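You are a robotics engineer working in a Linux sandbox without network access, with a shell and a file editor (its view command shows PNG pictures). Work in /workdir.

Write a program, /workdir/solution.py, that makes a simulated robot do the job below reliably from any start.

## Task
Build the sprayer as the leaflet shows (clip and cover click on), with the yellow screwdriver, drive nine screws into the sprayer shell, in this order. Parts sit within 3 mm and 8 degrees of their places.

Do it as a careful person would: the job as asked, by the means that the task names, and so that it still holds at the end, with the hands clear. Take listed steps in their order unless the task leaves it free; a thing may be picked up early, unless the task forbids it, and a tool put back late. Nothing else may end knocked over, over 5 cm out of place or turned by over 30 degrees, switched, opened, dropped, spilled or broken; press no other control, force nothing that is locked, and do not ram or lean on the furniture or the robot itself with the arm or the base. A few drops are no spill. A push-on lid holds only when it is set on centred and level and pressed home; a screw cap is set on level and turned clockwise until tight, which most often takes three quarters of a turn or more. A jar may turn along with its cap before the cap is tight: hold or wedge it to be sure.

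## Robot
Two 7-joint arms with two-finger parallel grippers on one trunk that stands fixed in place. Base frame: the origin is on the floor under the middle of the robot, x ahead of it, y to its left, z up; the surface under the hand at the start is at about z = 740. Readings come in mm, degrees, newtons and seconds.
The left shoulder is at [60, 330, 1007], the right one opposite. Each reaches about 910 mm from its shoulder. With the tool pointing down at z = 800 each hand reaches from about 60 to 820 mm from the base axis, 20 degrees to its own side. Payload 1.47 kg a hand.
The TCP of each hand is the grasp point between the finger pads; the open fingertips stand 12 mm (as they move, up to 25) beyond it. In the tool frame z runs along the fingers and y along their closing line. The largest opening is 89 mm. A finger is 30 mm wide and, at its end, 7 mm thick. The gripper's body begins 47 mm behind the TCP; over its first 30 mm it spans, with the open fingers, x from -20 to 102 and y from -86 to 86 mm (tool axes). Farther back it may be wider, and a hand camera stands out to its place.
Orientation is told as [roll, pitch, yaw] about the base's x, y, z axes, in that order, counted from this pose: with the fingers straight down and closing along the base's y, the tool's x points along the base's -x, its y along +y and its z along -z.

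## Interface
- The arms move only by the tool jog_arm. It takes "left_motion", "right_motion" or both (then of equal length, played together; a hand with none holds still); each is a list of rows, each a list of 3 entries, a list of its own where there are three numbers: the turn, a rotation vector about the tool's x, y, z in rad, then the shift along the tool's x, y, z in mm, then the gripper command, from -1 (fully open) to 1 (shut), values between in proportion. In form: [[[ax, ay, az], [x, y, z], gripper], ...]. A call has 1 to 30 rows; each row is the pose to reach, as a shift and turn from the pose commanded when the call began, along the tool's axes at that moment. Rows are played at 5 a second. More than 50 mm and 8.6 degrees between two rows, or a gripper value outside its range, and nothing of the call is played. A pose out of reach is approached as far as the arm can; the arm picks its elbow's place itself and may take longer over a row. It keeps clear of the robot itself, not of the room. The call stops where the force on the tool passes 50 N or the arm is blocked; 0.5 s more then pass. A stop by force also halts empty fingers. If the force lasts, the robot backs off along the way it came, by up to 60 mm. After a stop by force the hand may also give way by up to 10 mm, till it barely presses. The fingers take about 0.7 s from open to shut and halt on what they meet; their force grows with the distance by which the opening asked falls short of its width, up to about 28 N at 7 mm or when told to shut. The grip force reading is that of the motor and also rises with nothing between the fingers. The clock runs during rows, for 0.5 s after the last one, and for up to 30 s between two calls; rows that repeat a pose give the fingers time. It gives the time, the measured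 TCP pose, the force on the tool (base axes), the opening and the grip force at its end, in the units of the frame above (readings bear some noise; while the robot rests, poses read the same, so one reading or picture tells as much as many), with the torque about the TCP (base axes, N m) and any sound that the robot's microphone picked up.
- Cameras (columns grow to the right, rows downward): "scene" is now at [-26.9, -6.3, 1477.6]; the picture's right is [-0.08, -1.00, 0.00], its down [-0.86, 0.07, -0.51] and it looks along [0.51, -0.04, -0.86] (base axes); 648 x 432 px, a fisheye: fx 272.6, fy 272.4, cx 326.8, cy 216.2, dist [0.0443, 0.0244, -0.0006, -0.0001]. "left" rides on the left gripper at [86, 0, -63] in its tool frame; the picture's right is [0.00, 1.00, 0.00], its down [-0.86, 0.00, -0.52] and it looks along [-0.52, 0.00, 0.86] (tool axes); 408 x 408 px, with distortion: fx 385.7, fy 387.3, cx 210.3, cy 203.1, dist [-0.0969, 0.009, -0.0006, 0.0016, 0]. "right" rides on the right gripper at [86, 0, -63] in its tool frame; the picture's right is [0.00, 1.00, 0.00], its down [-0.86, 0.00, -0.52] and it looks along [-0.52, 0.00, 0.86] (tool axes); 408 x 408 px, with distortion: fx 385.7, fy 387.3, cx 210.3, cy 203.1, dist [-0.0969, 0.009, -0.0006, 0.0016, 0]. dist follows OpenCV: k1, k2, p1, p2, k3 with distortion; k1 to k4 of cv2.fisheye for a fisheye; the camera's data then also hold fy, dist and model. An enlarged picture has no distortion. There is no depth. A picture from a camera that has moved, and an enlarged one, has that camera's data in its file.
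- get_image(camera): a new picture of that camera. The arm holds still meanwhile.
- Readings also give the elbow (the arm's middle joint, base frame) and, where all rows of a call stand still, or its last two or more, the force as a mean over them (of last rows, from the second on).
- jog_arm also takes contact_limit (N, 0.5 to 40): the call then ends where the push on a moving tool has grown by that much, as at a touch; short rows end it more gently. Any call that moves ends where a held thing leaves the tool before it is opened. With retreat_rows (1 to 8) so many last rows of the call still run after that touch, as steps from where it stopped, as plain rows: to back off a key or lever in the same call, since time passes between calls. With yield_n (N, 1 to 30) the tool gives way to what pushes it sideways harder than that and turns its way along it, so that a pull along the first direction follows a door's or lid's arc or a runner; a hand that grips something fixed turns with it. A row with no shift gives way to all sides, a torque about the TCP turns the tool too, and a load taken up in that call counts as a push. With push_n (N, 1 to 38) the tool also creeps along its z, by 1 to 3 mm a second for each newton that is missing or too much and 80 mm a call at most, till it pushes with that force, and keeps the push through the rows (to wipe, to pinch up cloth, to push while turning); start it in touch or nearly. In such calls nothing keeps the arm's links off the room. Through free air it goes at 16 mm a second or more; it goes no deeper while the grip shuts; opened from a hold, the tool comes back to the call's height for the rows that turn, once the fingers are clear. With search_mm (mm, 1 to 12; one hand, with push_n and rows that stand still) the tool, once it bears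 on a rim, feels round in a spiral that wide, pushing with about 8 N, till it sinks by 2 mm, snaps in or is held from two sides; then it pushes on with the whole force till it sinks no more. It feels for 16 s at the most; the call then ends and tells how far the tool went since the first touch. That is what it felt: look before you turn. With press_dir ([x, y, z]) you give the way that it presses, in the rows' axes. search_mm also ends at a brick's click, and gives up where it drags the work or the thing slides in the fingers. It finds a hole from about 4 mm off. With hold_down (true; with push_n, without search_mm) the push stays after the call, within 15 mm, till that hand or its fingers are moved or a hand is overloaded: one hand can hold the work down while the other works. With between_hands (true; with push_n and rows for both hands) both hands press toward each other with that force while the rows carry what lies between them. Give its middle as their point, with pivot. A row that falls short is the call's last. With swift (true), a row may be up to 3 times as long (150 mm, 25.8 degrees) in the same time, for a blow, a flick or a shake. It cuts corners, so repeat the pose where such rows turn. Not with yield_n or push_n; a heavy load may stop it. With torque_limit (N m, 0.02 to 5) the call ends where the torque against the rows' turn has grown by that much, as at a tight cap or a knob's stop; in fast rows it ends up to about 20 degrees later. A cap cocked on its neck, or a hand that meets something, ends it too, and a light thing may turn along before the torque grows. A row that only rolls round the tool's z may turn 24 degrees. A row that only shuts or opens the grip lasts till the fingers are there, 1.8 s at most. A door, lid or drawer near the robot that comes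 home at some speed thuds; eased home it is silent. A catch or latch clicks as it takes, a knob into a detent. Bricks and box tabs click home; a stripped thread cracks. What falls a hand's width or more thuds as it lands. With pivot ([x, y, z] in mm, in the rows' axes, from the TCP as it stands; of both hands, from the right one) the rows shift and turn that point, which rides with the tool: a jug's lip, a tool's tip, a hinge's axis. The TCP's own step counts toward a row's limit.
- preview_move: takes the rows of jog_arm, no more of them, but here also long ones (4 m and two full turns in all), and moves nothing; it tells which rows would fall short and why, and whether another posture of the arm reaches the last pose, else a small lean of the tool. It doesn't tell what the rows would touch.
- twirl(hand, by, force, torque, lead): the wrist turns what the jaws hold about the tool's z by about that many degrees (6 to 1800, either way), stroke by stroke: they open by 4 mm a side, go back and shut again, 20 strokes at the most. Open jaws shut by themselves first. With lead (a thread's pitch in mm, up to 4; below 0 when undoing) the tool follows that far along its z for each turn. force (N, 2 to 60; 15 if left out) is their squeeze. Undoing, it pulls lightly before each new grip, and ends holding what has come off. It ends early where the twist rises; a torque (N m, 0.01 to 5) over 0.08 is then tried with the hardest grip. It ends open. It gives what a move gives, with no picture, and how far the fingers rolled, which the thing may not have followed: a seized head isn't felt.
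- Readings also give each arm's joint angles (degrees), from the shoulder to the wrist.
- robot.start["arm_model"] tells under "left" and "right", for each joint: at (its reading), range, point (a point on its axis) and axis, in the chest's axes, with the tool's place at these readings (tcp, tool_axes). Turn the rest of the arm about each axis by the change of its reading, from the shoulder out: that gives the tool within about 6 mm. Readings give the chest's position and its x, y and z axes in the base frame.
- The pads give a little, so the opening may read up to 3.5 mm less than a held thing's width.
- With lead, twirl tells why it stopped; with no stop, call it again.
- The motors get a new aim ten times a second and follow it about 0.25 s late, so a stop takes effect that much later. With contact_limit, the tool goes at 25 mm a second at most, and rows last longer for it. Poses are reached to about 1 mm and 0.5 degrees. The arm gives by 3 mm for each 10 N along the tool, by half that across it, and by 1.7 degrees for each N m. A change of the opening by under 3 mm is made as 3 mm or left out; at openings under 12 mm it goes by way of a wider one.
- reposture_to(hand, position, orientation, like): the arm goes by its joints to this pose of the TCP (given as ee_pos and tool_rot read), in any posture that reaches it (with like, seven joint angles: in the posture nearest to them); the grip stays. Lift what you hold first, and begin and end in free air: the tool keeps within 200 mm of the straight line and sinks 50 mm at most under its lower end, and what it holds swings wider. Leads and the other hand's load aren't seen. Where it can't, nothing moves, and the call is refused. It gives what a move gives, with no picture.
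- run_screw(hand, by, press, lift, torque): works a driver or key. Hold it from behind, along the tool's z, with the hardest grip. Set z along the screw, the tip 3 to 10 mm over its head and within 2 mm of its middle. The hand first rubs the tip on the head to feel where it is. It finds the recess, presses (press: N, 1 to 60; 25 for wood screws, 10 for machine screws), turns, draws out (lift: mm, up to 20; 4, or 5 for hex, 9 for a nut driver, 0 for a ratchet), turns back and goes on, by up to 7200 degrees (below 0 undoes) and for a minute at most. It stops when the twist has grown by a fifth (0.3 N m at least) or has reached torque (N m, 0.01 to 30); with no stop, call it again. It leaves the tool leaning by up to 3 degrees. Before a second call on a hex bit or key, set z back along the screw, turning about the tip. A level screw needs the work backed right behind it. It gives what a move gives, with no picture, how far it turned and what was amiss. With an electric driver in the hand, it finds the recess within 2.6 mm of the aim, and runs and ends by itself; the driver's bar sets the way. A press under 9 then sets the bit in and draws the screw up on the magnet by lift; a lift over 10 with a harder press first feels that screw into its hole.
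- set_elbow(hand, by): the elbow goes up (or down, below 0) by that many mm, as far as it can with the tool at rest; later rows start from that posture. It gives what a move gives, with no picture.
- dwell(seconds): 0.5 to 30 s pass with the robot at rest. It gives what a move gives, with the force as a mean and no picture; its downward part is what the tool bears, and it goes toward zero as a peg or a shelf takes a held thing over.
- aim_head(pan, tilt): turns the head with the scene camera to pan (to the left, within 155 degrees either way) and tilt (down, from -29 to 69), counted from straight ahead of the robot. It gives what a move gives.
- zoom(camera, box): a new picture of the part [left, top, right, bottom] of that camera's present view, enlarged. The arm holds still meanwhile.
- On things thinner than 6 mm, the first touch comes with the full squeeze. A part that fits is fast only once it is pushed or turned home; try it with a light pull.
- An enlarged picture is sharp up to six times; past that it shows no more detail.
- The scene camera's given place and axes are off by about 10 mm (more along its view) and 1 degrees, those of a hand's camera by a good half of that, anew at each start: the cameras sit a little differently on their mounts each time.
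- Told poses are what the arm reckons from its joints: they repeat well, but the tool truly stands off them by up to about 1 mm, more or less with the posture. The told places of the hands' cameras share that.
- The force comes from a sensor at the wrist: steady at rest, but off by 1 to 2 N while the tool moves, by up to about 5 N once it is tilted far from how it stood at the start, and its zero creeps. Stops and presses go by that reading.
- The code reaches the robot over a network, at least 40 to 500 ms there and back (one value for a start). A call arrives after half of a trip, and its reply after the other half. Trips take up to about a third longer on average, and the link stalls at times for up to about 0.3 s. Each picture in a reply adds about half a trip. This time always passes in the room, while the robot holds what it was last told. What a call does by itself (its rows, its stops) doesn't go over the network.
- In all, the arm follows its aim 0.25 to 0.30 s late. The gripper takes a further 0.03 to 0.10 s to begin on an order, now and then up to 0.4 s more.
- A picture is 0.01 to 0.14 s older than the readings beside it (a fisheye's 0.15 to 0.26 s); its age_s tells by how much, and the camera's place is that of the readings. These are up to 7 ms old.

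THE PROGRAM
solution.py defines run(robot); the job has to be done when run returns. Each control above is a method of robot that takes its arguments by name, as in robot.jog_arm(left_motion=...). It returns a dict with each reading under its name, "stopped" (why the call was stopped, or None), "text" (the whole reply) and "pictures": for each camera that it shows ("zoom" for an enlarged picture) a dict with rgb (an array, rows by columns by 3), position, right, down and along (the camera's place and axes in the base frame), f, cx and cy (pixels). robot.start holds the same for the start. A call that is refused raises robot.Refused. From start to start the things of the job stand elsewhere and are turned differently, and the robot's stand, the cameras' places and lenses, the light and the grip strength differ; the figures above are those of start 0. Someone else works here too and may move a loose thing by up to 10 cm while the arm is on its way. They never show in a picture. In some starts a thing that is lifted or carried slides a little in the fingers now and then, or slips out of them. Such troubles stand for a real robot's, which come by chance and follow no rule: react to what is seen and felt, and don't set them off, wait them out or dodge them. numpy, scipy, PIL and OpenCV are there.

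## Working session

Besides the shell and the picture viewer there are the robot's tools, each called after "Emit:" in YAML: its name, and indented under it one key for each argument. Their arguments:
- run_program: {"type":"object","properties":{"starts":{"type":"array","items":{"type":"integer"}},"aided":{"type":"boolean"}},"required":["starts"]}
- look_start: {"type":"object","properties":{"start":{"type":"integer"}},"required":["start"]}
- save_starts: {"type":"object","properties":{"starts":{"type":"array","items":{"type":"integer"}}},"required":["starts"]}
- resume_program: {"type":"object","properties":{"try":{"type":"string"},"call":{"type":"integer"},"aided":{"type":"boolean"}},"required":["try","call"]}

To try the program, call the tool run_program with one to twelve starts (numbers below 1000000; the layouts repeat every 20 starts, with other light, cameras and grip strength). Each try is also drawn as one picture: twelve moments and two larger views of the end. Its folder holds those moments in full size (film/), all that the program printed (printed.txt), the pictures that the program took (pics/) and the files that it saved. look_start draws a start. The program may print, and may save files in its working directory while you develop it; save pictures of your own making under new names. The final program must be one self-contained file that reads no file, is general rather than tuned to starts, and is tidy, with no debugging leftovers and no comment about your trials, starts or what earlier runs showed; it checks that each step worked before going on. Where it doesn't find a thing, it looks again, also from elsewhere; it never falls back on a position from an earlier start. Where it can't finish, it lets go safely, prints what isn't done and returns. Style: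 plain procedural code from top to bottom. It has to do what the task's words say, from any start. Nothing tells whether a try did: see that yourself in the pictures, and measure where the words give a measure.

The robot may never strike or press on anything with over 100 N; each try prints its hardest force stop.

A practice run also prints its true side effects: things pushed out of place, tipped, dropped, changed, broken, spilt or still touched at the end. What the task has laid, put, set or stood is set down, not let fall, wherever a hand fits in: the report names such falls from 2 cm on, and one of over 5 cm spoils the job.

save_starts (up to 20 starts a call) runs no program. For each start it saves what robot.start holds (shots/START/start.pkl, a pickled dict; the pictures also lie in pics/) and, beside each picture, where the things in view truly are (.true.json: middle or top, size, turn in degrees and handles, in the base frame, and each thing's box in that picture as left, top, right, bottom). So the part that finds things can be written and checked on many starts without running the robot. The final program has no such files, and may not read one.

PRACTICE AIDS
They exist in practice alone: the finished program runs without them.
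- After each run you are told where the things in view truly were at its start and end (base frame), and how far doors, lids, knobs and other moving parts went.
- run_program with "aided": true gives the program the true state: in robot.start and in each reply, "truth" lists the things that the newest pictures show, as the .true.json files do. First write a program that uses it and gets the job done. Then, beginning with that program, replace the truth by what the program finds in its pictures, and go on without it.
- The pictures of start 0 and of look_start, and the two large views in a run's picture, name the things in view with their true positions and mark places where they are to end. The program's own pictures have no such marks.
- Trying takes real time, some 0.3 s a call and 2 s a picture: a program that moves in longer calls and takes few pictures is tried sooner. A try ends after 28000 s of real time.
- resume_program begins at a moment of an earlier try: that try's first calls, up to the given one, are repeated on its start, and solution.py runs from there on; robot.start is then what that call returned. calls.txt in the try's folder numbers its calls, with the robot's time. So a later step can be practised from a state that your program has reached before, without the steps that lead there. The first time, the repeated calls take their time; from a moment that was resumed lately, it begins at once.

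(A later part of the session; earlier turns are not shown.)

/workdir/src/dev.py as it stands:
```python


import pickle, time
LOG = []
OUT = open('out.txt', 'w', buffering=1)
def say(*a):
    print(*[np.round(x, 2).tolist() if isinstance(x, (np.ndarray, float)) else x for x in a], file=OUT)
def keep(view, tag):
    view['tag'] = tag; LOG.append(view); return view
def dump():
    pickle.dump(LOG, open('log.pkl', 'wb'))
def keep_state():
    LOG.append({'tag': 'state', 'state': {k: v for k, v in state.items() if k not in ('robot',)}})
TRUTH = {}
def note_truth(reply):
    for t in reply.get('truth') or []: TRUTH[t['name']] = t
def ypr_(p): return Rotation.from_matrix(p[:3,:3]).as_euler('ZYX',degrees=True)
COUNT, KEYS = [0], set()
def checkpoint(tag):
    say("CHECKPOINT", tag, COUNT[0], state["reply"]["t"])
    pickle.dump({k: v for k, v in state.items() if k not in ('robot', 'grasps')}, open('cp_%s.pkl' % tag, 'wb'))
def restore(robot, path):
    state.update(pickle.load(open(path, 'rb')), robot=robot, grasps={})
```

```bash
cd /workdir && ls && wc -l src/*.py solution.py && cat /tmp/main.py && cat tools/build.sh
```

```text
__pycache__
kin0.py
lib0.py
pics
runs
shots
solution.py
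src
start0
tools
   404 src/10_base.py
    72 src/12_solids.py
   106 src/15_models.py
    27 src/20_holes.py
   128 src/30_calibrate.py
   147 src/40_fit.py
   100 src/45_search.py
   228 src/50_bench.py
   225 src/60_plan.py
   459 src/70_steps.py
    23 src/dev.py
  1939 solution.py
  3858 total
def run(robot):
    try:
        begin(robot)
        calibrate()
        take_stock()
        for name in SEATS:
            checkpoint(name)
            say("=====", name, state["reply"]["t"], time.process_time())
            persist(fit_part, name)
            state["done"].append(name)
        checkpoint("screws")
        state["open wells"] = list(WELL_ORDER)
        persist(drive_screws)
        for h in HANDS: park(h)
        say("DONE", state["reply"]["t"], time.process_time())
    except Trouble as trouble:
        import traceback
        say("FAILED", trouble, traceback.format_exc())
    finally:
        keep_state(); dump()
#!/bin/bash
cd /workdir; cat src/[0-9]*.py src/dev.py ${1:-/tmp/main.py} > solution.py; python3 -m py_compile solution.py && echo built
```

```bash
cd /workdir && cat src/10_base.py src/12_solids.py src/15_models.py
```

```text
"""Builds the sprayer after its leaflet and drives the nine screws.

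Poses are 4 x 4 matrices in the base frame, lengths are in mm and angles in degrees.
"""
import cv2
import numpy as np
from scipy.optimize import least_squares
from scipy.spatial import ConvexHull, cKDTree
from scipy.spatial.transform import Rotation

HANDS = ("left", "right")
SIDE = {"left": 1, "right": -1}
X, Y, Z = np.eye(3)

state = {}


class Trouble(Exception):
    """A step did not work."""


# ---------------------------------------------------------------- poses

def shift(*xyz):
    pose = np.eye(4)
    pose[:3, 3] = np.ravel(xyz)
    return pose


def turn(axis, degrees=None):
    """A turn about an axis, or by a rotation vector in radians where no angle is given."""
    vector = np.asarray(axis, float)
    if degrees is not None:
        vector = vector / np.linalg.norm(vector) * np.radians(degrees)
    pose = np.eye(4)
    pose[:3, :3] = cv2.Rodrigues(vector)[0]
    return pose


def inverse(pose):
    out = np.eye(4)
    out[:3, :3] = pose[:3, :3].T
    out[:3, 3] = -pose[:3, :3].T @ pose[:3, 3]
    return out


def apply(pose, points):
    return np.asarray(points, float) @ pose[:3, :3].T + pose[:3, 3]


def rotation_vector(pose):
    return Rotation.from_matrix(pose[:3, :3]).as_rotvec()


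def nudge(step):
    """The pose of a small step: a rotation vector, then a shift."""
    return shift(step[3:6]) @ turn(step[:3])


def gap(a, b):
    """Distance and angle between two poses."""
    step = inverse(a) @ b
    return np.linalg.norm(step[:3, 3]), np.degrees(np.linalg.norm(rotation_vector(step)))


def blend(a, b, share):
    """The pose that lies a share of the way from a to b."""
    first = rotation_vector(a)
    return shift((1 - share) * a[:3, 3] + share * b[:3, 3]) @ turn(first) @ turn(share * rotation_vector(turn(-first) @ b))


def heading(vector):
    return np.degrees(np.arctan2(vector[1], vector[0]))


def swing(a, b):
    """The shortest turn that takes direction a to direction b."""
    axis = np.cross(a, b)
    sine = np.linalg.norm(axis)
    return turn(axis / max(sine, 1e-9) * np.arctan2(sine, np.dot(a, b)))


def raised(pose, by):
    return shift(0, 0, by) @ pose


def pointing_down(yaw, tilt=0.0):
    """A tool orientation; a positive tilt turns the hand's camera towards the vertical."""
    return turn(Z, yaw) @ turn(Y, 180 + tilt)


# ---------------------------------------------------------------- arm kinematics

def forward(hand, joints):
    """Tool places, tool axes and Jacobians for rows of joint angles."""
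    model = state["arm_model"][hand]
    axes = np.tile(np.eye(3), (len(joints), 1, 1))
    offset = np.zeros((len(joints), 3))
    lines, points = [], []
    for j in range(7):
        axis = np.array(model["axis"][j]) / np.linalg.norm(model["axis"][j])
        point = np.array(model["point"][j])
        lines.append(axes @ axis)
        points.append(axes @ point + offset)
        cross = np.cross(np.eye(3), axis)
        angle = np.radians(joints[:, j] - model["at"][j])[:, None, None]
        axes = axes @ (np.eye(3) + np.sin(angle) * cross + (1 - np.cos(angle)) * (cross @ cross))
        offset = points[-1] - axes @ point
    tcp = axes @ np.array(model["tcp"]) + offset
    lines, points = np.stack(lines, 2), np.stack(points, 2)
    jacobian = np.concatenate([np.cross(lines, tcp[:, :, None] - points, axis=1), 200 * lines], 1)
    return tcp + state["chest"], axes @ np.array(model["tool_axes"]).T, jacobian


def converge(hand, poses, joints, rounds):
    """Moves rows of joint angles towards the poses. The last joint is left to turn without end."""
    low, high = np.array(state["arm_model"][hand]["range"]).T + [[6], [-6]]
    low[3], low[6], high[6] = 38, -np.inf, np.inf
    for _ in range(rounds):
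        tcp, axes, jacobian = forward(hand, joints)
        twist = Rotation.from_matrix(poses[:, :3, :3] @ axes.transpose(0, 2, 1)).as_rotvec()
        error = np.hstack([poses[:, :3, 3] - tcp, 200 * twist])
        damped = jacobian @ jacobian.transpose(0, 2, 1) + 50 * np.eye(6)
        step = np.degrees(jacobian.transpose(0, 2, 1) @ np.linalg.solve(damped, error[:, :, None]))[:, :, 0]
        step /= np.maximum(1, np.abs(step).max(1, keepdims=True) / 25)
        joints = np.clip(joints + step, low, high)
    return joints, np.linalg.norm(error, axis=1)


def postures(hand, poses):
    """Elbow-up joint angles for each pose, and how easy it is (below 0: out of reach)."""
    poses = np.array(poses).reshape(-1, 4, 4)
    wrist = poses[:, :3, 3] - 250 * poses[:, :3, 2] - state["arm_model"][hand]["point"][0]
    joints = np.tile([0.0, 25, 0, 95, 0, 60, 0], (len(poses), 1))
    joints[:, 0] = state["arm_model"][hand]["axis"][0][2] * heading(wrist.T)
    _, axes, jacobian = forward(hand, joints)
    across = np.cross(axes[:, :, 1], poses[:, :3, 1])
    joints[:, 6] = np.degrees(np.arctan2((across * jacobian[:, 3:, 6]).sum(1) / 200,
                                         (axes[:, :, 1] * poses[:, :3, 1]).sum(1)))
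    joints, error = converge(hand, poses, joints, 14)
    joints[:, 6] = (joints[:, 6] + 180) % 360 - 180
    ease = np.min([(joints[:, 3] - 40) / 25, (165 - joints[:, 3]) / 20, (168 - np.abs(joints[:, 6])) / 20,
                   (joints[:, 5] - 15) / 20, (165 - joints[:, 5]) / 20, (110 - np.abs(joints[:, 4])) / 40,
                   np.ones(len(poses))], axis=0)
    return joints, np.where(error < 1, ease, -9)


# ---------------------------------------------------------------- moving the hands

def call(control, **arguments):
    reply = getattr(state["robot"], control)(**arguments)
    COUNT[0] += 1
    if "t" in reply:
        state["reply"] = reply
        state["heard"] += str(reply.get("heard", ""))
        if reply["stopped"] and "as much as was asked" not in reply["stopped"] or "heard" in reply: say("      >", str(reply["stopped"])[:150], "HEARD", reply.get("heard"))
        extra = {k for k in reply if not k.startswith("stopped") and "mean force" not in k and "joints allow" not in k and k != "heard"} - KEYS
        if extra and KEYS: say("   NEW KEYS", [(k, reply[k]) for k in extra])
        KEYS.update(extra)
    return reply


def reading(hand, name):
    return np.array(state["reply"][f"{hand}_{name}"], float)


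def tool(hand):
    """The measured pose of a hand."""
    roll, pitch, yaw = reading(hand, "tool_rot")
    return shift(reading(hand, "ee_pos") + state[hand]["offset"]) @ turn(Z, yaw) @ turn(Y, pitch) @ turn(X, roll) @ turn(Y, 180)


def play(hand, poses, **options):
    """Plays the poses as rows and keeps track of the commanded pose. Returns why it stopped, or None."""
    arm = state[hand]
    for first in range(0, len(poses), 20):
        way = [arm["aim"], *poses[first:first + 20]]
        steps = [inverse(way[0]) @ pose for pose in way[1:]]
        rows = [[rotation_vector(step).tolist(), step[:3, 3].tolist(), arm["grip"]] for step in steps]
        stop = call("jog_arm", **{f"{hand}_motion": rows}, **options)["stopped"]
        distance, angle = gap(way[-1], tool(hand))
        if "push_n" in options:
            arm["aim"] = tool(hand)
        elif stop:
            arm["aim"] = blend(nearest_on_way(way, tool(hand)), tool(hand), 0)
        elif options or max(gap(way[0], way[-1])) < 0.01:
            arm["aim"] = blend(way[-1], tool(hand), 0)
        elif distance > 6 or angle > 3:
            say("short", distance, angle, first, len(poses))
            arm["aim"], stop = tool(hand), "fell short"
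        else:
            arm["aim"] = blend(way[-1], tool(hand), np.interp(distance, [1, 2.5], [0.25, 0.9]))
        if stop:
            return stop
    return None


def nearest_on_way(way, pose):
    fine = [p for a, b in zip(way, way[1:]) for p in between(a, b, 0.25, 0.25)]
    return min(fine, key=lambda p: np.linalg.norm(p[:3, 3] - pose[:3, 3]) + np.abs(p - pose)[:3, :3].sum() * 20)


def between(a, b, step=45.0, angle=8.0, extra_twist=0.0):
    """Poses on the straight way from a to b, ending with b."""
    lean = swing(a[:3, 2], b[:3, 2])
    twist = heading((inverse(lean @ a) @ b)[:3, 0]) + extra_twist
    lean, way = rotation_vector(lean), b[:3, 3] - a[:3, 3]
    degrees = np.hypot(np.degrees(np.linalg.norm(lean)), twist)
    count = int(np.ceil(max(np.linalg.norm(way) / step, degrees / angle, 1)))
    poses = []
    for part in np.arange(1, count + 1) / count:
        pose = turn(lean * part) @ a @ turn(Z, twist * part)
        pose[:3, 3] = a[:3, 3] + way * part
        poses.append(pose)
    return poses


def move(hand, *poses, step=45.0, **options):
    """Straight moves through the poses."""
    way = [state[hand]["aim"], *poses]
    return play(hand, [p for a, b in zip(way, way[1:]) for p in between(a, b, step)], **options)


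def home_in(hand, goal):
    """A short move that is repeated while the arm stands well off its goal."""
    for _ in range(3):
        if move(hand, goal):
            raise Trouble(f"the {hand} hand was stopped on its way")
        say("    home", goal[:3, 3] - tool(hand)[:3, 3], gap(goal, tool(hand))[1])
        if gap(goal, tool(hand))[0] < 1.3:
            return


def set_opening(hand, width):
    """Opens or shuts the fingers and returns the opening that they reach."""
    grip = float(np.clip(1 - width / 44.4, -1, 1))
    if grip != state[hand]["grip"]:
        state[hand]["grip"] = grip
        play(hand, [state[hand]["aim"]])
    return float(reading(hand, "gripper_width"))


def follow(hand, poses):
    """The joint angles that the arm would end with after the poses, or None where it would get stuck."""
    joints = reading(hand, "joint angles")[None]
    for pose in poses:
        joints, error = converge(hand, pose[None], joints, 3)
        if error[0] > 8 or abs(joints[0, 6]) > 178:
            return None
    return joints[0]


def way_to(hand, goal):
    """Rows that take the hand to the goal, above all that stands between; None where the arm could not follow them."""
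    start, wanted = state[hand]["aim"], postures(hand, goal)[0][0]
    for extra in (0, 360, -360):
        lift = max(0, 10 - room_for(hand, [start] + between(start, goal, 10, 4, extra)).min())
        up, over = raised(start, lift), raised(goal, lift)
        way = between(up, over, extra_twist=extra)
        way = between(start, up) + way + between(over, goal) if lift else way
        end = follow(hand, way)
        if end is not None and abs(end[6] - wanted[6]) < 120:
            return way
    return None


def reposture(hand, pose):
    """Takes the arm by its joints to a pose in free air, with the elbow up. Returns whether it went."""
    say("reposture", hand, reading(hand, "joint angles"), postures(hand, pose)[0][0], pose[:3, 3])
    angles = Rotation.from_matrix((pose @ turn(Y, 180))[:3, :3]).as_euler("xyz", degrees=True)
    try:
        call("reposture_to", hand=hand, position=(pose[:3, 3] - state[hand]["offset"]).tolist(), orientation=angles.tolist(),
             like=postures(hand, pose)[0][0].tolist())
    except state["robot"].Refused:
        say("  refused")
        return False
    say("   ->", reading(hand, "joint angles"), gap(pose, tool(hand)))
    state[hand]["aim"] = pose if max(gap(pose, tool(hand))) < 3 else tool(hand)
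    return True


def rise(hand, room):
    """Goes straight up until the hand has so much room below it."""
    for by in range(0, 200, 20):
        if room_for(hand, [raised(state[hand]["aim"], by)])[0] > room:
            break
    if by:
        move(hand, raised(state[hand]["aim"], by))


def travel(hand, goal):
    """Takes the hand to the goal, directly or else by way of a fresh posture near the robot."""
    if max(gap(state[hand]["aim"], goal)) < 1.5:
        return
    if abs(reading(hand, "joint angles")[2]) > 45:
        rise(hand, 70)
        reposture(hand, state[hand]["aim"])
    for near in (None, (420, 260, 980), (330, 380, 1020), (500, 330, 960)):
        if near is not None:
            say("via", near)
            back, turned = (shift(np.multiply(near, [1, SIDE[hand], 1]) - pose[:3, 3]) @ pose for pose in (state[hand]["aim"], goal))
            rise(hand, 70)
            move(hand, back)
            reposture(hand, turned)
        way = way_to(hand, goal)
        stop = "fell short" if way is None else play(hand, way)
        if stop is None:
            return
        if stop != "fell short":
            raise Trouble(f"the {hand} hand was stopped on its way: {stop}")
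    raise Trouble(f"the {hand} arm cannot get there")


def parking(hand):
    return shift(300, 500 * SIDE[hand], 1050) @ pointing_down(90 * SIDE[hand])


def park(hand):
    travel(hand, parking(hand))


def other(hand):
    return HANDS[hand == "left"]


# ---------------------------------------------------------------- cameras

def told_pose(picture):
    left, _, right = np.linalg.svd(np.array([picture["right"], picture["down"], picture["along"]]).T)
    pose = shift(picture["position"])
    pose[:3, :3] = left @ right
    return pose


def camera_pose(camera):
    if camera == "scene":
        return state["scene"]["told"] @ state["scene"]["error"]
    return tool(camera) @ state[camera]["mount"] @ state[camera]["error"]


def pixel_in_frame(camera, point):
    """Where a point lies in a camera's plain picture, and the pixels per mm there."""
    lens = state[camera]["lens"]
    local = apply(inverse(camera_pose(camera)), point)
    radius = np.hypot(*local[:2]) / max(local[2], 1e-6)
    if lens["model"] == "fisheye":
        angle = np.arctan(radius)
        bent = angle * (1 + lens["dist"][0] * angle ** 2 + lens["dist"][1] * angle ** 4)
    else:
        bent = radius * (1 + lens["dist"][0] * min(radius, 1) ** 2)
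    pixel = [lens["cx"], lens["cy"]] + lens["f"] * bent * local[:2] / max(np.hypot(*local[:2]), 1e-6)
    return pixel, lens["f"] / np.linalg.norm(local)


def look(camera, point, field):
    """An enlarged picture about a point, some field mm wide."""
    pixel, scale = pixel_in_frame(camera, point)
    size = np.array(state[camera]["lens"]["rgb"].shape[1::-1])
    half = min(scale * field, size[1]) / 2
    middle = np.clip(pixel, half, size - half)
    picture = call("zoom", camera=camera, box=[*(middle - half).tolist(), *(middle + half).tolist()])["pictures"]["zoom"]
    told = shift(state[camera]["offset"]) @ told_pose(picture)
    rgb = np.clip(np.asarray(picture["rgb"]) * state[camera]["gains"], 0, 255).astype(np.uint8)
    return {"camera": camera, "rgb": rgb, "told": told, "pose": told @ state[camera]["error"],
            "f": picture["f"], "middle": np.array([picture["cx"], picture["cy"]]),
            "hands": {h: (tool(h), float(reading(h, "gripper_width"))) for h in HANDS}}


def project(view, points):
    local = apply(inverse(view["pose"]), points)
    return view["middle"] + view["f"] * local[..., :2] / local[..., 2:]


def on_level(view, pixels, height):
    """The points at a given height that are seen at the pixels."""
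    flat = (np.asarray(pixels, float) - view["middle"]) / view["f"]
    rays = np.concatenate([flat, np.ones_like(flat[..., :1])], -1) @ view["pose"][:3, :3].T
    eye = view["pose"][:3, 3]
    return eye + rays * (height - eye[2]) / rays[..., 2:]


def scale_at(view, point):
    return view["f"] / apply(inverse(view["pose"]), point)[2]


def viewpoint(hand, point, distance, yaw, tilt):
    """The tool pose that puts the point in the middle of the hand's picture."""
    return shift(point) @ pointing_down(yaw, tilt) @ shift(
        -apply(state[hand]["mount"], [0, 0, distance]))


def begin(robot):
    start = robot.start
    state.clear()
    state.update(robot=robot, reply=start, arm_model=start["arm_model"], chest=np.array(start["chest position"]),
                 things={}, done=[], grasps={}, lost={}, heard="", cradled=set(CRADLES),
                 tall=np.full((450, 800), TABLE, np.float32))
    for camera in ("scene",) + HANDS:
        state[camera] = {"lens": start["pictures"][camera], "error": np.eye(4), "offset": np.zeros(3), "gains": np.ones(3)}
    for hand in HANDS:
        state[hand].update(mount=inverse(tool(hand)) @ told_pose(start["pictures"][hand]), aim=tool(hand), grip=-1.0, load=None)
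        park(hand)
    call("aim_head", pan=0, tilt=55)
    state["scene"]["told"] = told_pose(call("get_image", camera="scene")["pictures"]["scene"])


# ---------------------------------------------------------------- convex solids

def solid(colour, corners):
    """A convex piece: its corners, its planes, and points along its edges with the two faces that meet there."""
    corners = np.array(corners, float)
    hull = ConvexHull(corners)
    rim = []
    for face, (ends, neighbours) in enumerate(zip(hull.simplices, hull.neighbors)):
        for k, other in enumerate(neighbours):
            first, second = hull.equations[[face, other], :3]
            if face < other and first @ second < 0.9999:
                a, b = corners[np.delete(ends, k)]
                length = np.linalg.norm(b - a)
                count = int(round(length / 1.5))
                rim += [[a + (b - a) * (j + 0.5) / count, (b - a) / length, first, second] for j in range(count)]
    return {"colour": colour, "corners": corners[hull.vertices], "rim": np.array(rim).reshape(-1, 4, 3),
            "planes": np.unique(hull.equations.round(4), axis=0)}


def block(colour, xs, ys, zs, bevel=0.0):
    signs = np.array([[a, b, c] for a in (-1, 1) for b in (-1, 1) for c in (-1, 1)])
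    low, high = np.sort([xs, ys, zs]).T
    return solid(colour, np.vstack([(low + high) / 2 + signs * ((high - low) / 2 - bevel * (1 - axis)) for axis in np.eye(3)]))


def lathe(colour, profile, pose=np.eye(4)):
    """A round piece about the x axis, from pairs of place and radius."""
    angles = np.linspace(0, 2 * np.pi, 32 if max(r for _, r in profile) > 5 else 12, endpoint=False)
    return solid(colour, apply(pose, [[x, r * np.cos(a), r * np.sin(a)] for x, r in profile for a in angles]))


def arch(colour, xs, middle, half_width, floor, height):
    """A vault along x with full shoulders."""
    angles = np.linspace(0.01, np.pi - 0.01, 21)
    across, up = np.sign(np.cos(angles)) * np.abs(np.cos(angles)) ** 0.6, np.sin(angles) ** 0.6
    return solid(colour, [[x, middle + half_width * a, floor + height * b] for x in xs for a, b in [(1, 0), (-1, 0), *zip(across, up)]])


def ribs(rows, pose, floor):
    """Grey blocks on a floor, from rows of x from, x to, y from, y to, top."""
    return [solid("light", apply(pose, [[x, y, z] for x in row[:2] for y in row[2:4] for z in (floor, row[4])])) for row in rows]


def posts(x, inner, outer, top):
    """Rows for the four posts of a cradle."""
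    return [(a * x - 1.5, a * x + 1.5, b * inner, b * outer, top) for a in (-1, 1) for b in (-1, 1)]


def corners_of(pieces):
    return np.vstack([piece["corners"] for piece in pieces])


def cast(bodies, eye, rays):
    """Where rays from the eye first meet one of the (pieces, pose) bodies: multiple of the ray, colour, normal.

    Only the first body keeps its colours.
    """
    depth, colour, normal = np.full(len(rays), np.inf), np.full(len(rays), "", "U8"), np.zeros((len(rays), 3))
    for index, (pieces, pose) in enumerate(bodies):
        origin, local = apply(inverse(pose), eye), rays @ pose[:3, :3]
        for piece in pieces:
            planes = piece["planes"]
            facing = local @ planes[:, :3].T + 1e-12
            reach = -(planes[:, :3] @ origin + planes[:, 3]) / facing
            entry = np.where(facing < 0, reach, -np.inf)
            near = entry.max(1)
            hit = (near < np.where(facing > 0, reach, np.inf).min(1)) & (near < depth) & (near > 0)
            depth[hit], colour[hit] = near[hit], "other" if index else piece["colour"]
            normal[hit] = planes[entry[hit].argmax(1), :3] @ pose[:3, :3].T
    return depth, colour, normal


# ---------------------------------------------------------------- the sprayer
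# Each part's axes are those of the shell once it is in: x towards the tip, y away from the grip, z up.

TABLE = 740.0
SHELL_MIDDLE = 31.65
NOSE = 91.0
BOSSES = np.array([[-100, 81.5, 17.4], [-100, 38.5, 17.4], [-12, 79.5, 20.4], [98, 80.5, 17.6], [98, 39.5, 17.6],
                   [-83, 20, 16.2], [-9, 20, 16.2], [-83, -81, 16.2], [-13, -81, 16.2]])
BOSS_GROUPS = [[0, 1, 5], [2, 6], [3, 4], [7, 8]]

ACROSS = turn(Z, 90)
SHAPES = {
    "motor": [lathe("black", [(-15.5, 11.4), (-14.9, 12), (-8.9, 12)]), lathe("light", [(-8.9, 12), (14.1, 12), (15, 11.1)]),
              lathe("brass", [(16, 2.8), (17, 2.8)]), lathe("brass", [(17, 1), (20.2, 1)])],
    "head": [block("black", (-14, 7), (-13, 13), (-13, 13), 1.5), block("light", (7, 14), (-13, 13), (-13, 13), 1.4),
             solid("light", [[x, y, z] for x, y in ((-3.4, 6.4), (-3.4, -6.4), (4, 0)) for z in (12, 13.1)]),
             block("light", (-10.2, -3.4), (-2.2, 2.2), (12, 13.1))],
    "clip": [block("orange", (-6, 6), (-16, 16), (6, 8.5), 0.6)]
            + [solid("orange", [[x, side * y, z] for x in (-6, 6) for y, z in ((12.6, 6), (15.8, 6), (15.8, -8.4), (13.6, -8.4), (12.6, -7))])
               for side in (-1, 1)],
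    "filter": [lathe("yellow", [(-15, 9.3), (-14.3, 9.9), (14.3, 9.9), (15, 9.3)]), lathe("light", [(-18, 2), (18, 2)])],
    "green": [block("green", (-17, 17), (-0.8, 0.8), (-15, 15)), block("light", (4, 10), (-5, -0.8), (-11, -4), 0.3),
              block("black", (-8, 2), (-2.5, -0.8), (-9, -1))]
             + [block("brass", (x - 1.5, x + 1.5), (-0.9, -0.7), (8, 13)) for x in np.linspace(-12.5, 12.5, 6)],
    "jet": [lathe("brass", [(-11, 6.2), (-10.2, 7), (10.2, 7), (11, 6.2)]), lathe("brass", [(11, 3.1), (30.3, 3.1), (33, 1.8)])],
    "lamp": [block("blue", (-0.8, 0.8), (-16, 16), (1.5, 13))]
            + [block("blue", (-0.8, 0.8), (4.4 * side, 16 * side), (-13, 1.5)) for side in (-1, 1)]
            + [block("light", (0.8, 1.8), (y * side - 2, y * side + 2), (z - 2, z + 2))
               for y, z in ((4, 8), (9.5, 2), (8.5, -6)) for side in (-1, 1)],
    "black": [block("black", (-8, 8), (-2.25, 2.25), (-14, 13.7), 0.6), block("light", (-2.8, 2.8), (-2.5, 2.5), (-2.2, 14))],
    "red": [block("red", (-8, 8), (-2.25, 2.25), (-14, 13.7), 0.6), block("light", (-2.8, 2.8), (-2.5, 2.5), (-2.2, 14))],
    "cell": [lathe("purple", [(-32.3, 8), (-31.3, 9), (22.7, 9)], ACROSS), lathe("light", [(22.7, 9), (31.3, 9), (32.3, 8)], ACROSS)],
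    "switch": [block("teal", (-10, 10), (-3.2, 3.2), (-10.5, 8.8), 0.4), block("light", (-3, 3), (-1.6, 1.6), (8.8, 10.6), 0.3)],
    "driver": [lathe("yellow", [(-91, 14), (-88, 17), (-77, 17)]), lathe("black", [(-77, 17), (-9, 17)]),
               lathe("yellow", [(-9, 17), (41, 17), (55, 8)]), lathe("light", [(55, 5.5), (60, 4.5), (65, 2)]),
               lathe("light", [(65, 1.9), (91, 1.9)])],
    "holder": [lathe("black", [(-35, 34), (-29, 34)], turn(Y, -90)), lathe("black", [(-29, 22), (35, 22)], turn(Y, -90))],
    "cover": [arch("light", (-111, -94), 60, 30, -13.5, 24), arch("light", (-94, 2), 60, 32.5, -13.5, 27),
              arch("light", (2, 111), 60, 30, -13.5, 24), block("light", (-92, -56), (-80, 32), (-13.5, 6.5)),
              block("light", (-17, -2), (-80, 32), (-13.5, 6.5)), block("light", (-56, -17), (12, 32), (-13.5, 6.5)),
              solid("light", [[-47 + side * x, y, z] for side in (-1, 1) for z in (-13.5, 6.5)
                              for x, y in ((45, -72), (45, -80), (43.5, -86), (39, -90.5), (33, -92))])],
}
WELLS = np.column_stack([BOSSES[:, :2], [7.5, 7.5, 10.5, 7.5, 7.5, 6.5, 6.5, 6.5, 6.5]])

WELL_ORDER = [7, 8, 6, 5, 1, 0, 2, 3, 4]
PRESS_POINTS = {"clip": [(0, 0, 8.5)] * 3, "cover": [(-20, 60, 13.5), (-40, 24, 6.5), (20, 60, 10.5)]}

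# Where each part sits in the shell, in the order of the leaflet, and where it waits on the parts board.
SEATS = {"motor": (-76.5, 60, 7), "head": (-41.1, 60, 7), "clip": (-76.5, 60, 12.5), "filter": (38.9, 60, 7),
         "green": (-2.2, 60, 5.7), "jet": (72.9, 60, 7), "lamp": (90.4, 60, 9.5), "black": (-75.2, -65.8, 5.4),
         "red": (-75.2, 5.9, 5.4), "cell": (-75.2, -30, 8.8), "switch": (-37.2, 21.4, 8.8), "cover": (0, 0, 19.5)}
CRADLES = {"motor": (-68, 78, 14), "filter": (-68, 11, 12), "green": (68, 78, 17), "jet": (-8, 11, 9), "lamp": (72, 11, 15),
           "red": (-22, -37, 16), "black": (-22, -87, 16), "cell": (-78, -63.5, 11)}

SHAPES["board"] = [block("light", (-110, 110), (-112.5, 112.5), (-6, 0))] + [
    piece for pose, rows in (
        (shift(-68, 78, 0), posts(12.8, 12.2, 14.5, 12)), (shift(0, 78, 0), posts(11.2, 13.2, 15.6, 11)),
        (shift(68, 78, 0), posts(14.2, 1, 3, 11)), (shift(-68, 11, 0), posts(12.3, 10.2, 12.7, 11)),
        (shift(-8, 11, 0), posts(8.3, 7.2, 9.7, 8.5)), (shift(72, 11, 0) @ ACROSS, posts(13.3, 1, 3, 11)),
        (shift(-22, -37, 0), posts(5, 2.6, 4.5, 11)), (shift(-22, -87, 0), posts(5, 2.6, 4.5, 11)),
        (shift(-78, -63.5, 0) @ ACROSS, posts(29.8, 9.2, 11.8, 10.5)), (shift(28, -60, 0), posts(7, 3.3, 5.3, 11)))
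    for piece in ribs(rows, pose, 0)]
SHAPES["shell"] = ribs([
    (-111, 111, 34, 86, -4), (-111, 111, 84, 92.5, 6), (-111, 111, 27, 36, 6), (-111, -106, 29, 91, 6), (106, 111, 29, 91, 6),
    (111, 118, 36, 84, 16), (45, 75, 17, 34, 20), (-93, -2, -91, 30, -4), (-93, -89.5, -91, 30, 6), (-5.5, -2, -91, 30, 6),
    (-93, -2, -91, -87.5, 6), (-60.5, -56.5, -72, 14, 6), (-18, -14, -72, 14, 6), (-58, -16, 12, 16.5, 6), (-58, -16, -74, -70, 6),
    (-43.5, -37, 84, 87, 11), (46.5, 53, 84, 87, 11), (21.5, 28, 33, 36, 11), (-90, -87, -76.5, -70, 11),
    (-49, -42, -88, -85, 11), (-8.5, -5, -32, -25, 11),
    (-94.3, -92, 54, 66, 4), (-61, -55, 54, 66, 4), (-27, -15, 54, 66, 5), (10.5, 24, 54, 66, 5), (54, 62, 54, 66, 4),
    (84, 86.2, 54, 66, 3), (-85, -68, 73, 77, 5), (-85, -68, 43, 47, 5), (87.5, 93.4, 71.9, 78.2, 9), (87.5, 93.4, 41.8, 48.1, 9),
    (-85.5, -65, 1.5, 10.2, 5), (-85.5, -65, -70.2, -61.5, 5), (-49.5, -25, 16, 27, 6)], np.eye(4), -20) + [
    piece for pose, rows in (
        (shift(-76.5, 60, 0), posts(12.8, 12.2, 14.8, 6) + posts(7, 12.9, 17, 9)), (shift(-41.1, 60, 0), posts(11.2, 13.2, 15.8, 3)),
        (shift(38.9, 60, 0), posts(12.3, 10.2, 12.8, 6)), (shift(72.9, 60, 0), posts(8.3, 7.2, 9.8, 7)),
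        (shift(-75.2, -30, 0) @ ACROSS, posts(29.8, 9.2, 12, 9)))
    for piece in ribs(rows, pose, -20)] + [
    lathe("light", [(-20, 2.7), (z + 0.5, 2.7)], shift(x, y, 0) @ turn(Y, -90)) for x, y, z in BOSSES]
SHAPES["nest"] = ribs([(-127, 127, -106, 112, -25.5)], np.eye(4), -31) + ribs([
    (-121, -111, 45, 77, 2), (118, 128, 45, 77, 2), (-70, -37, 93, 103, 2), (57, 90, 91, 101, 2), (77, 105, 19, 30, 2),
    (-103, -93, -64, -37, 2), (-2, 8, -64, -37, 2), (-60, -30, -102, -91, 2)], np.eye(4), -26)

# Along which of its axes the fingers may close on a thing, and how wide it is there.
GRIPS = {"motor": [(X, 30.5), (Y, 24)], "head": [(Y, 26), (X, 28), (Z, 26)], "clip": [(X, 12), (Y, 31.6)],
         "filter": [(X, 30), (Y, 19.8)], "green": [(Y, 1.6)], "jet": [(Y, 14)], "lamp": [(X, 1.6)],
         "black": [(Y, 4.5), (X, 16)], "red": [(Y, 4.5), (X, 16)], "cell": [(X, 18)], "switch": [(Y, 6.4), (X, 20)],
         "driver": [(Y, 34)], "cover": [(X, 15)]}
# The big things are taken by a piece near their centre of weight: the grip's front bar, and the driver's waist.
HANDLES = {"cover": ([block("light", (-7.5, 7.5), (-16, 16), (-10, 10))], (-9.5, -20, -3.5)),
           "driver": ([lathe("black", [(-16, 17), (16, 17)])], (-20, 0, 0))}
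FIXTURES = ("shell", "nest", "holder", "driver", "cover")
ROLL_AXES = {"motor": X, "filter": X, "jet": X, "cell": Y, "driver": X}
REVERSIBLE = ("clip", "switch", "filter", "black", "red")

# The ways in which a thing can lie: as in the shell, on an end, on a side, or upside down.
UPRIGHT, OVER = np.eye(4), turn(X, 180)
ON_REAR, ON_FRONT, ON_LEFT, ON_RIGHT = turn(Y, -90), turn(Y, 90), turn(X, -90), turn(X, 90)
LIES = {
    "motor": [UPRIGHT, ON_REAR, ON_FRONT], "filter": [UPRIGHT, ON_REAR], "jet": [UPRIGHT, ON_REAR], "cell": [UPRIGHT],
    "head": [UPRIGHT, ON_LEFT, ON_RIGHT, OVER, ON_REAR, ON_FRONT], "clip": [UPRIGHT, ON_REAR, OVER, ON_LEFT],
    "green": [UPRIGHT, ON_LEFT, ON_RIGHT], "lamp": [UPRIGHT, ON_REAR, ON_FRONT],
    "black": [UPRIGHT, ON_LEFT, ON_REAR, OVER], "red": [UPRIGHT, ON_LEFT, ON_REAR, OVER],
    "switch": [UPRIGHT, ON_LEFT, ON_REAR], "driver": [UPRIGHT], "cover": [UPRIGHT], "holder": [UPRIGHT],
}
```

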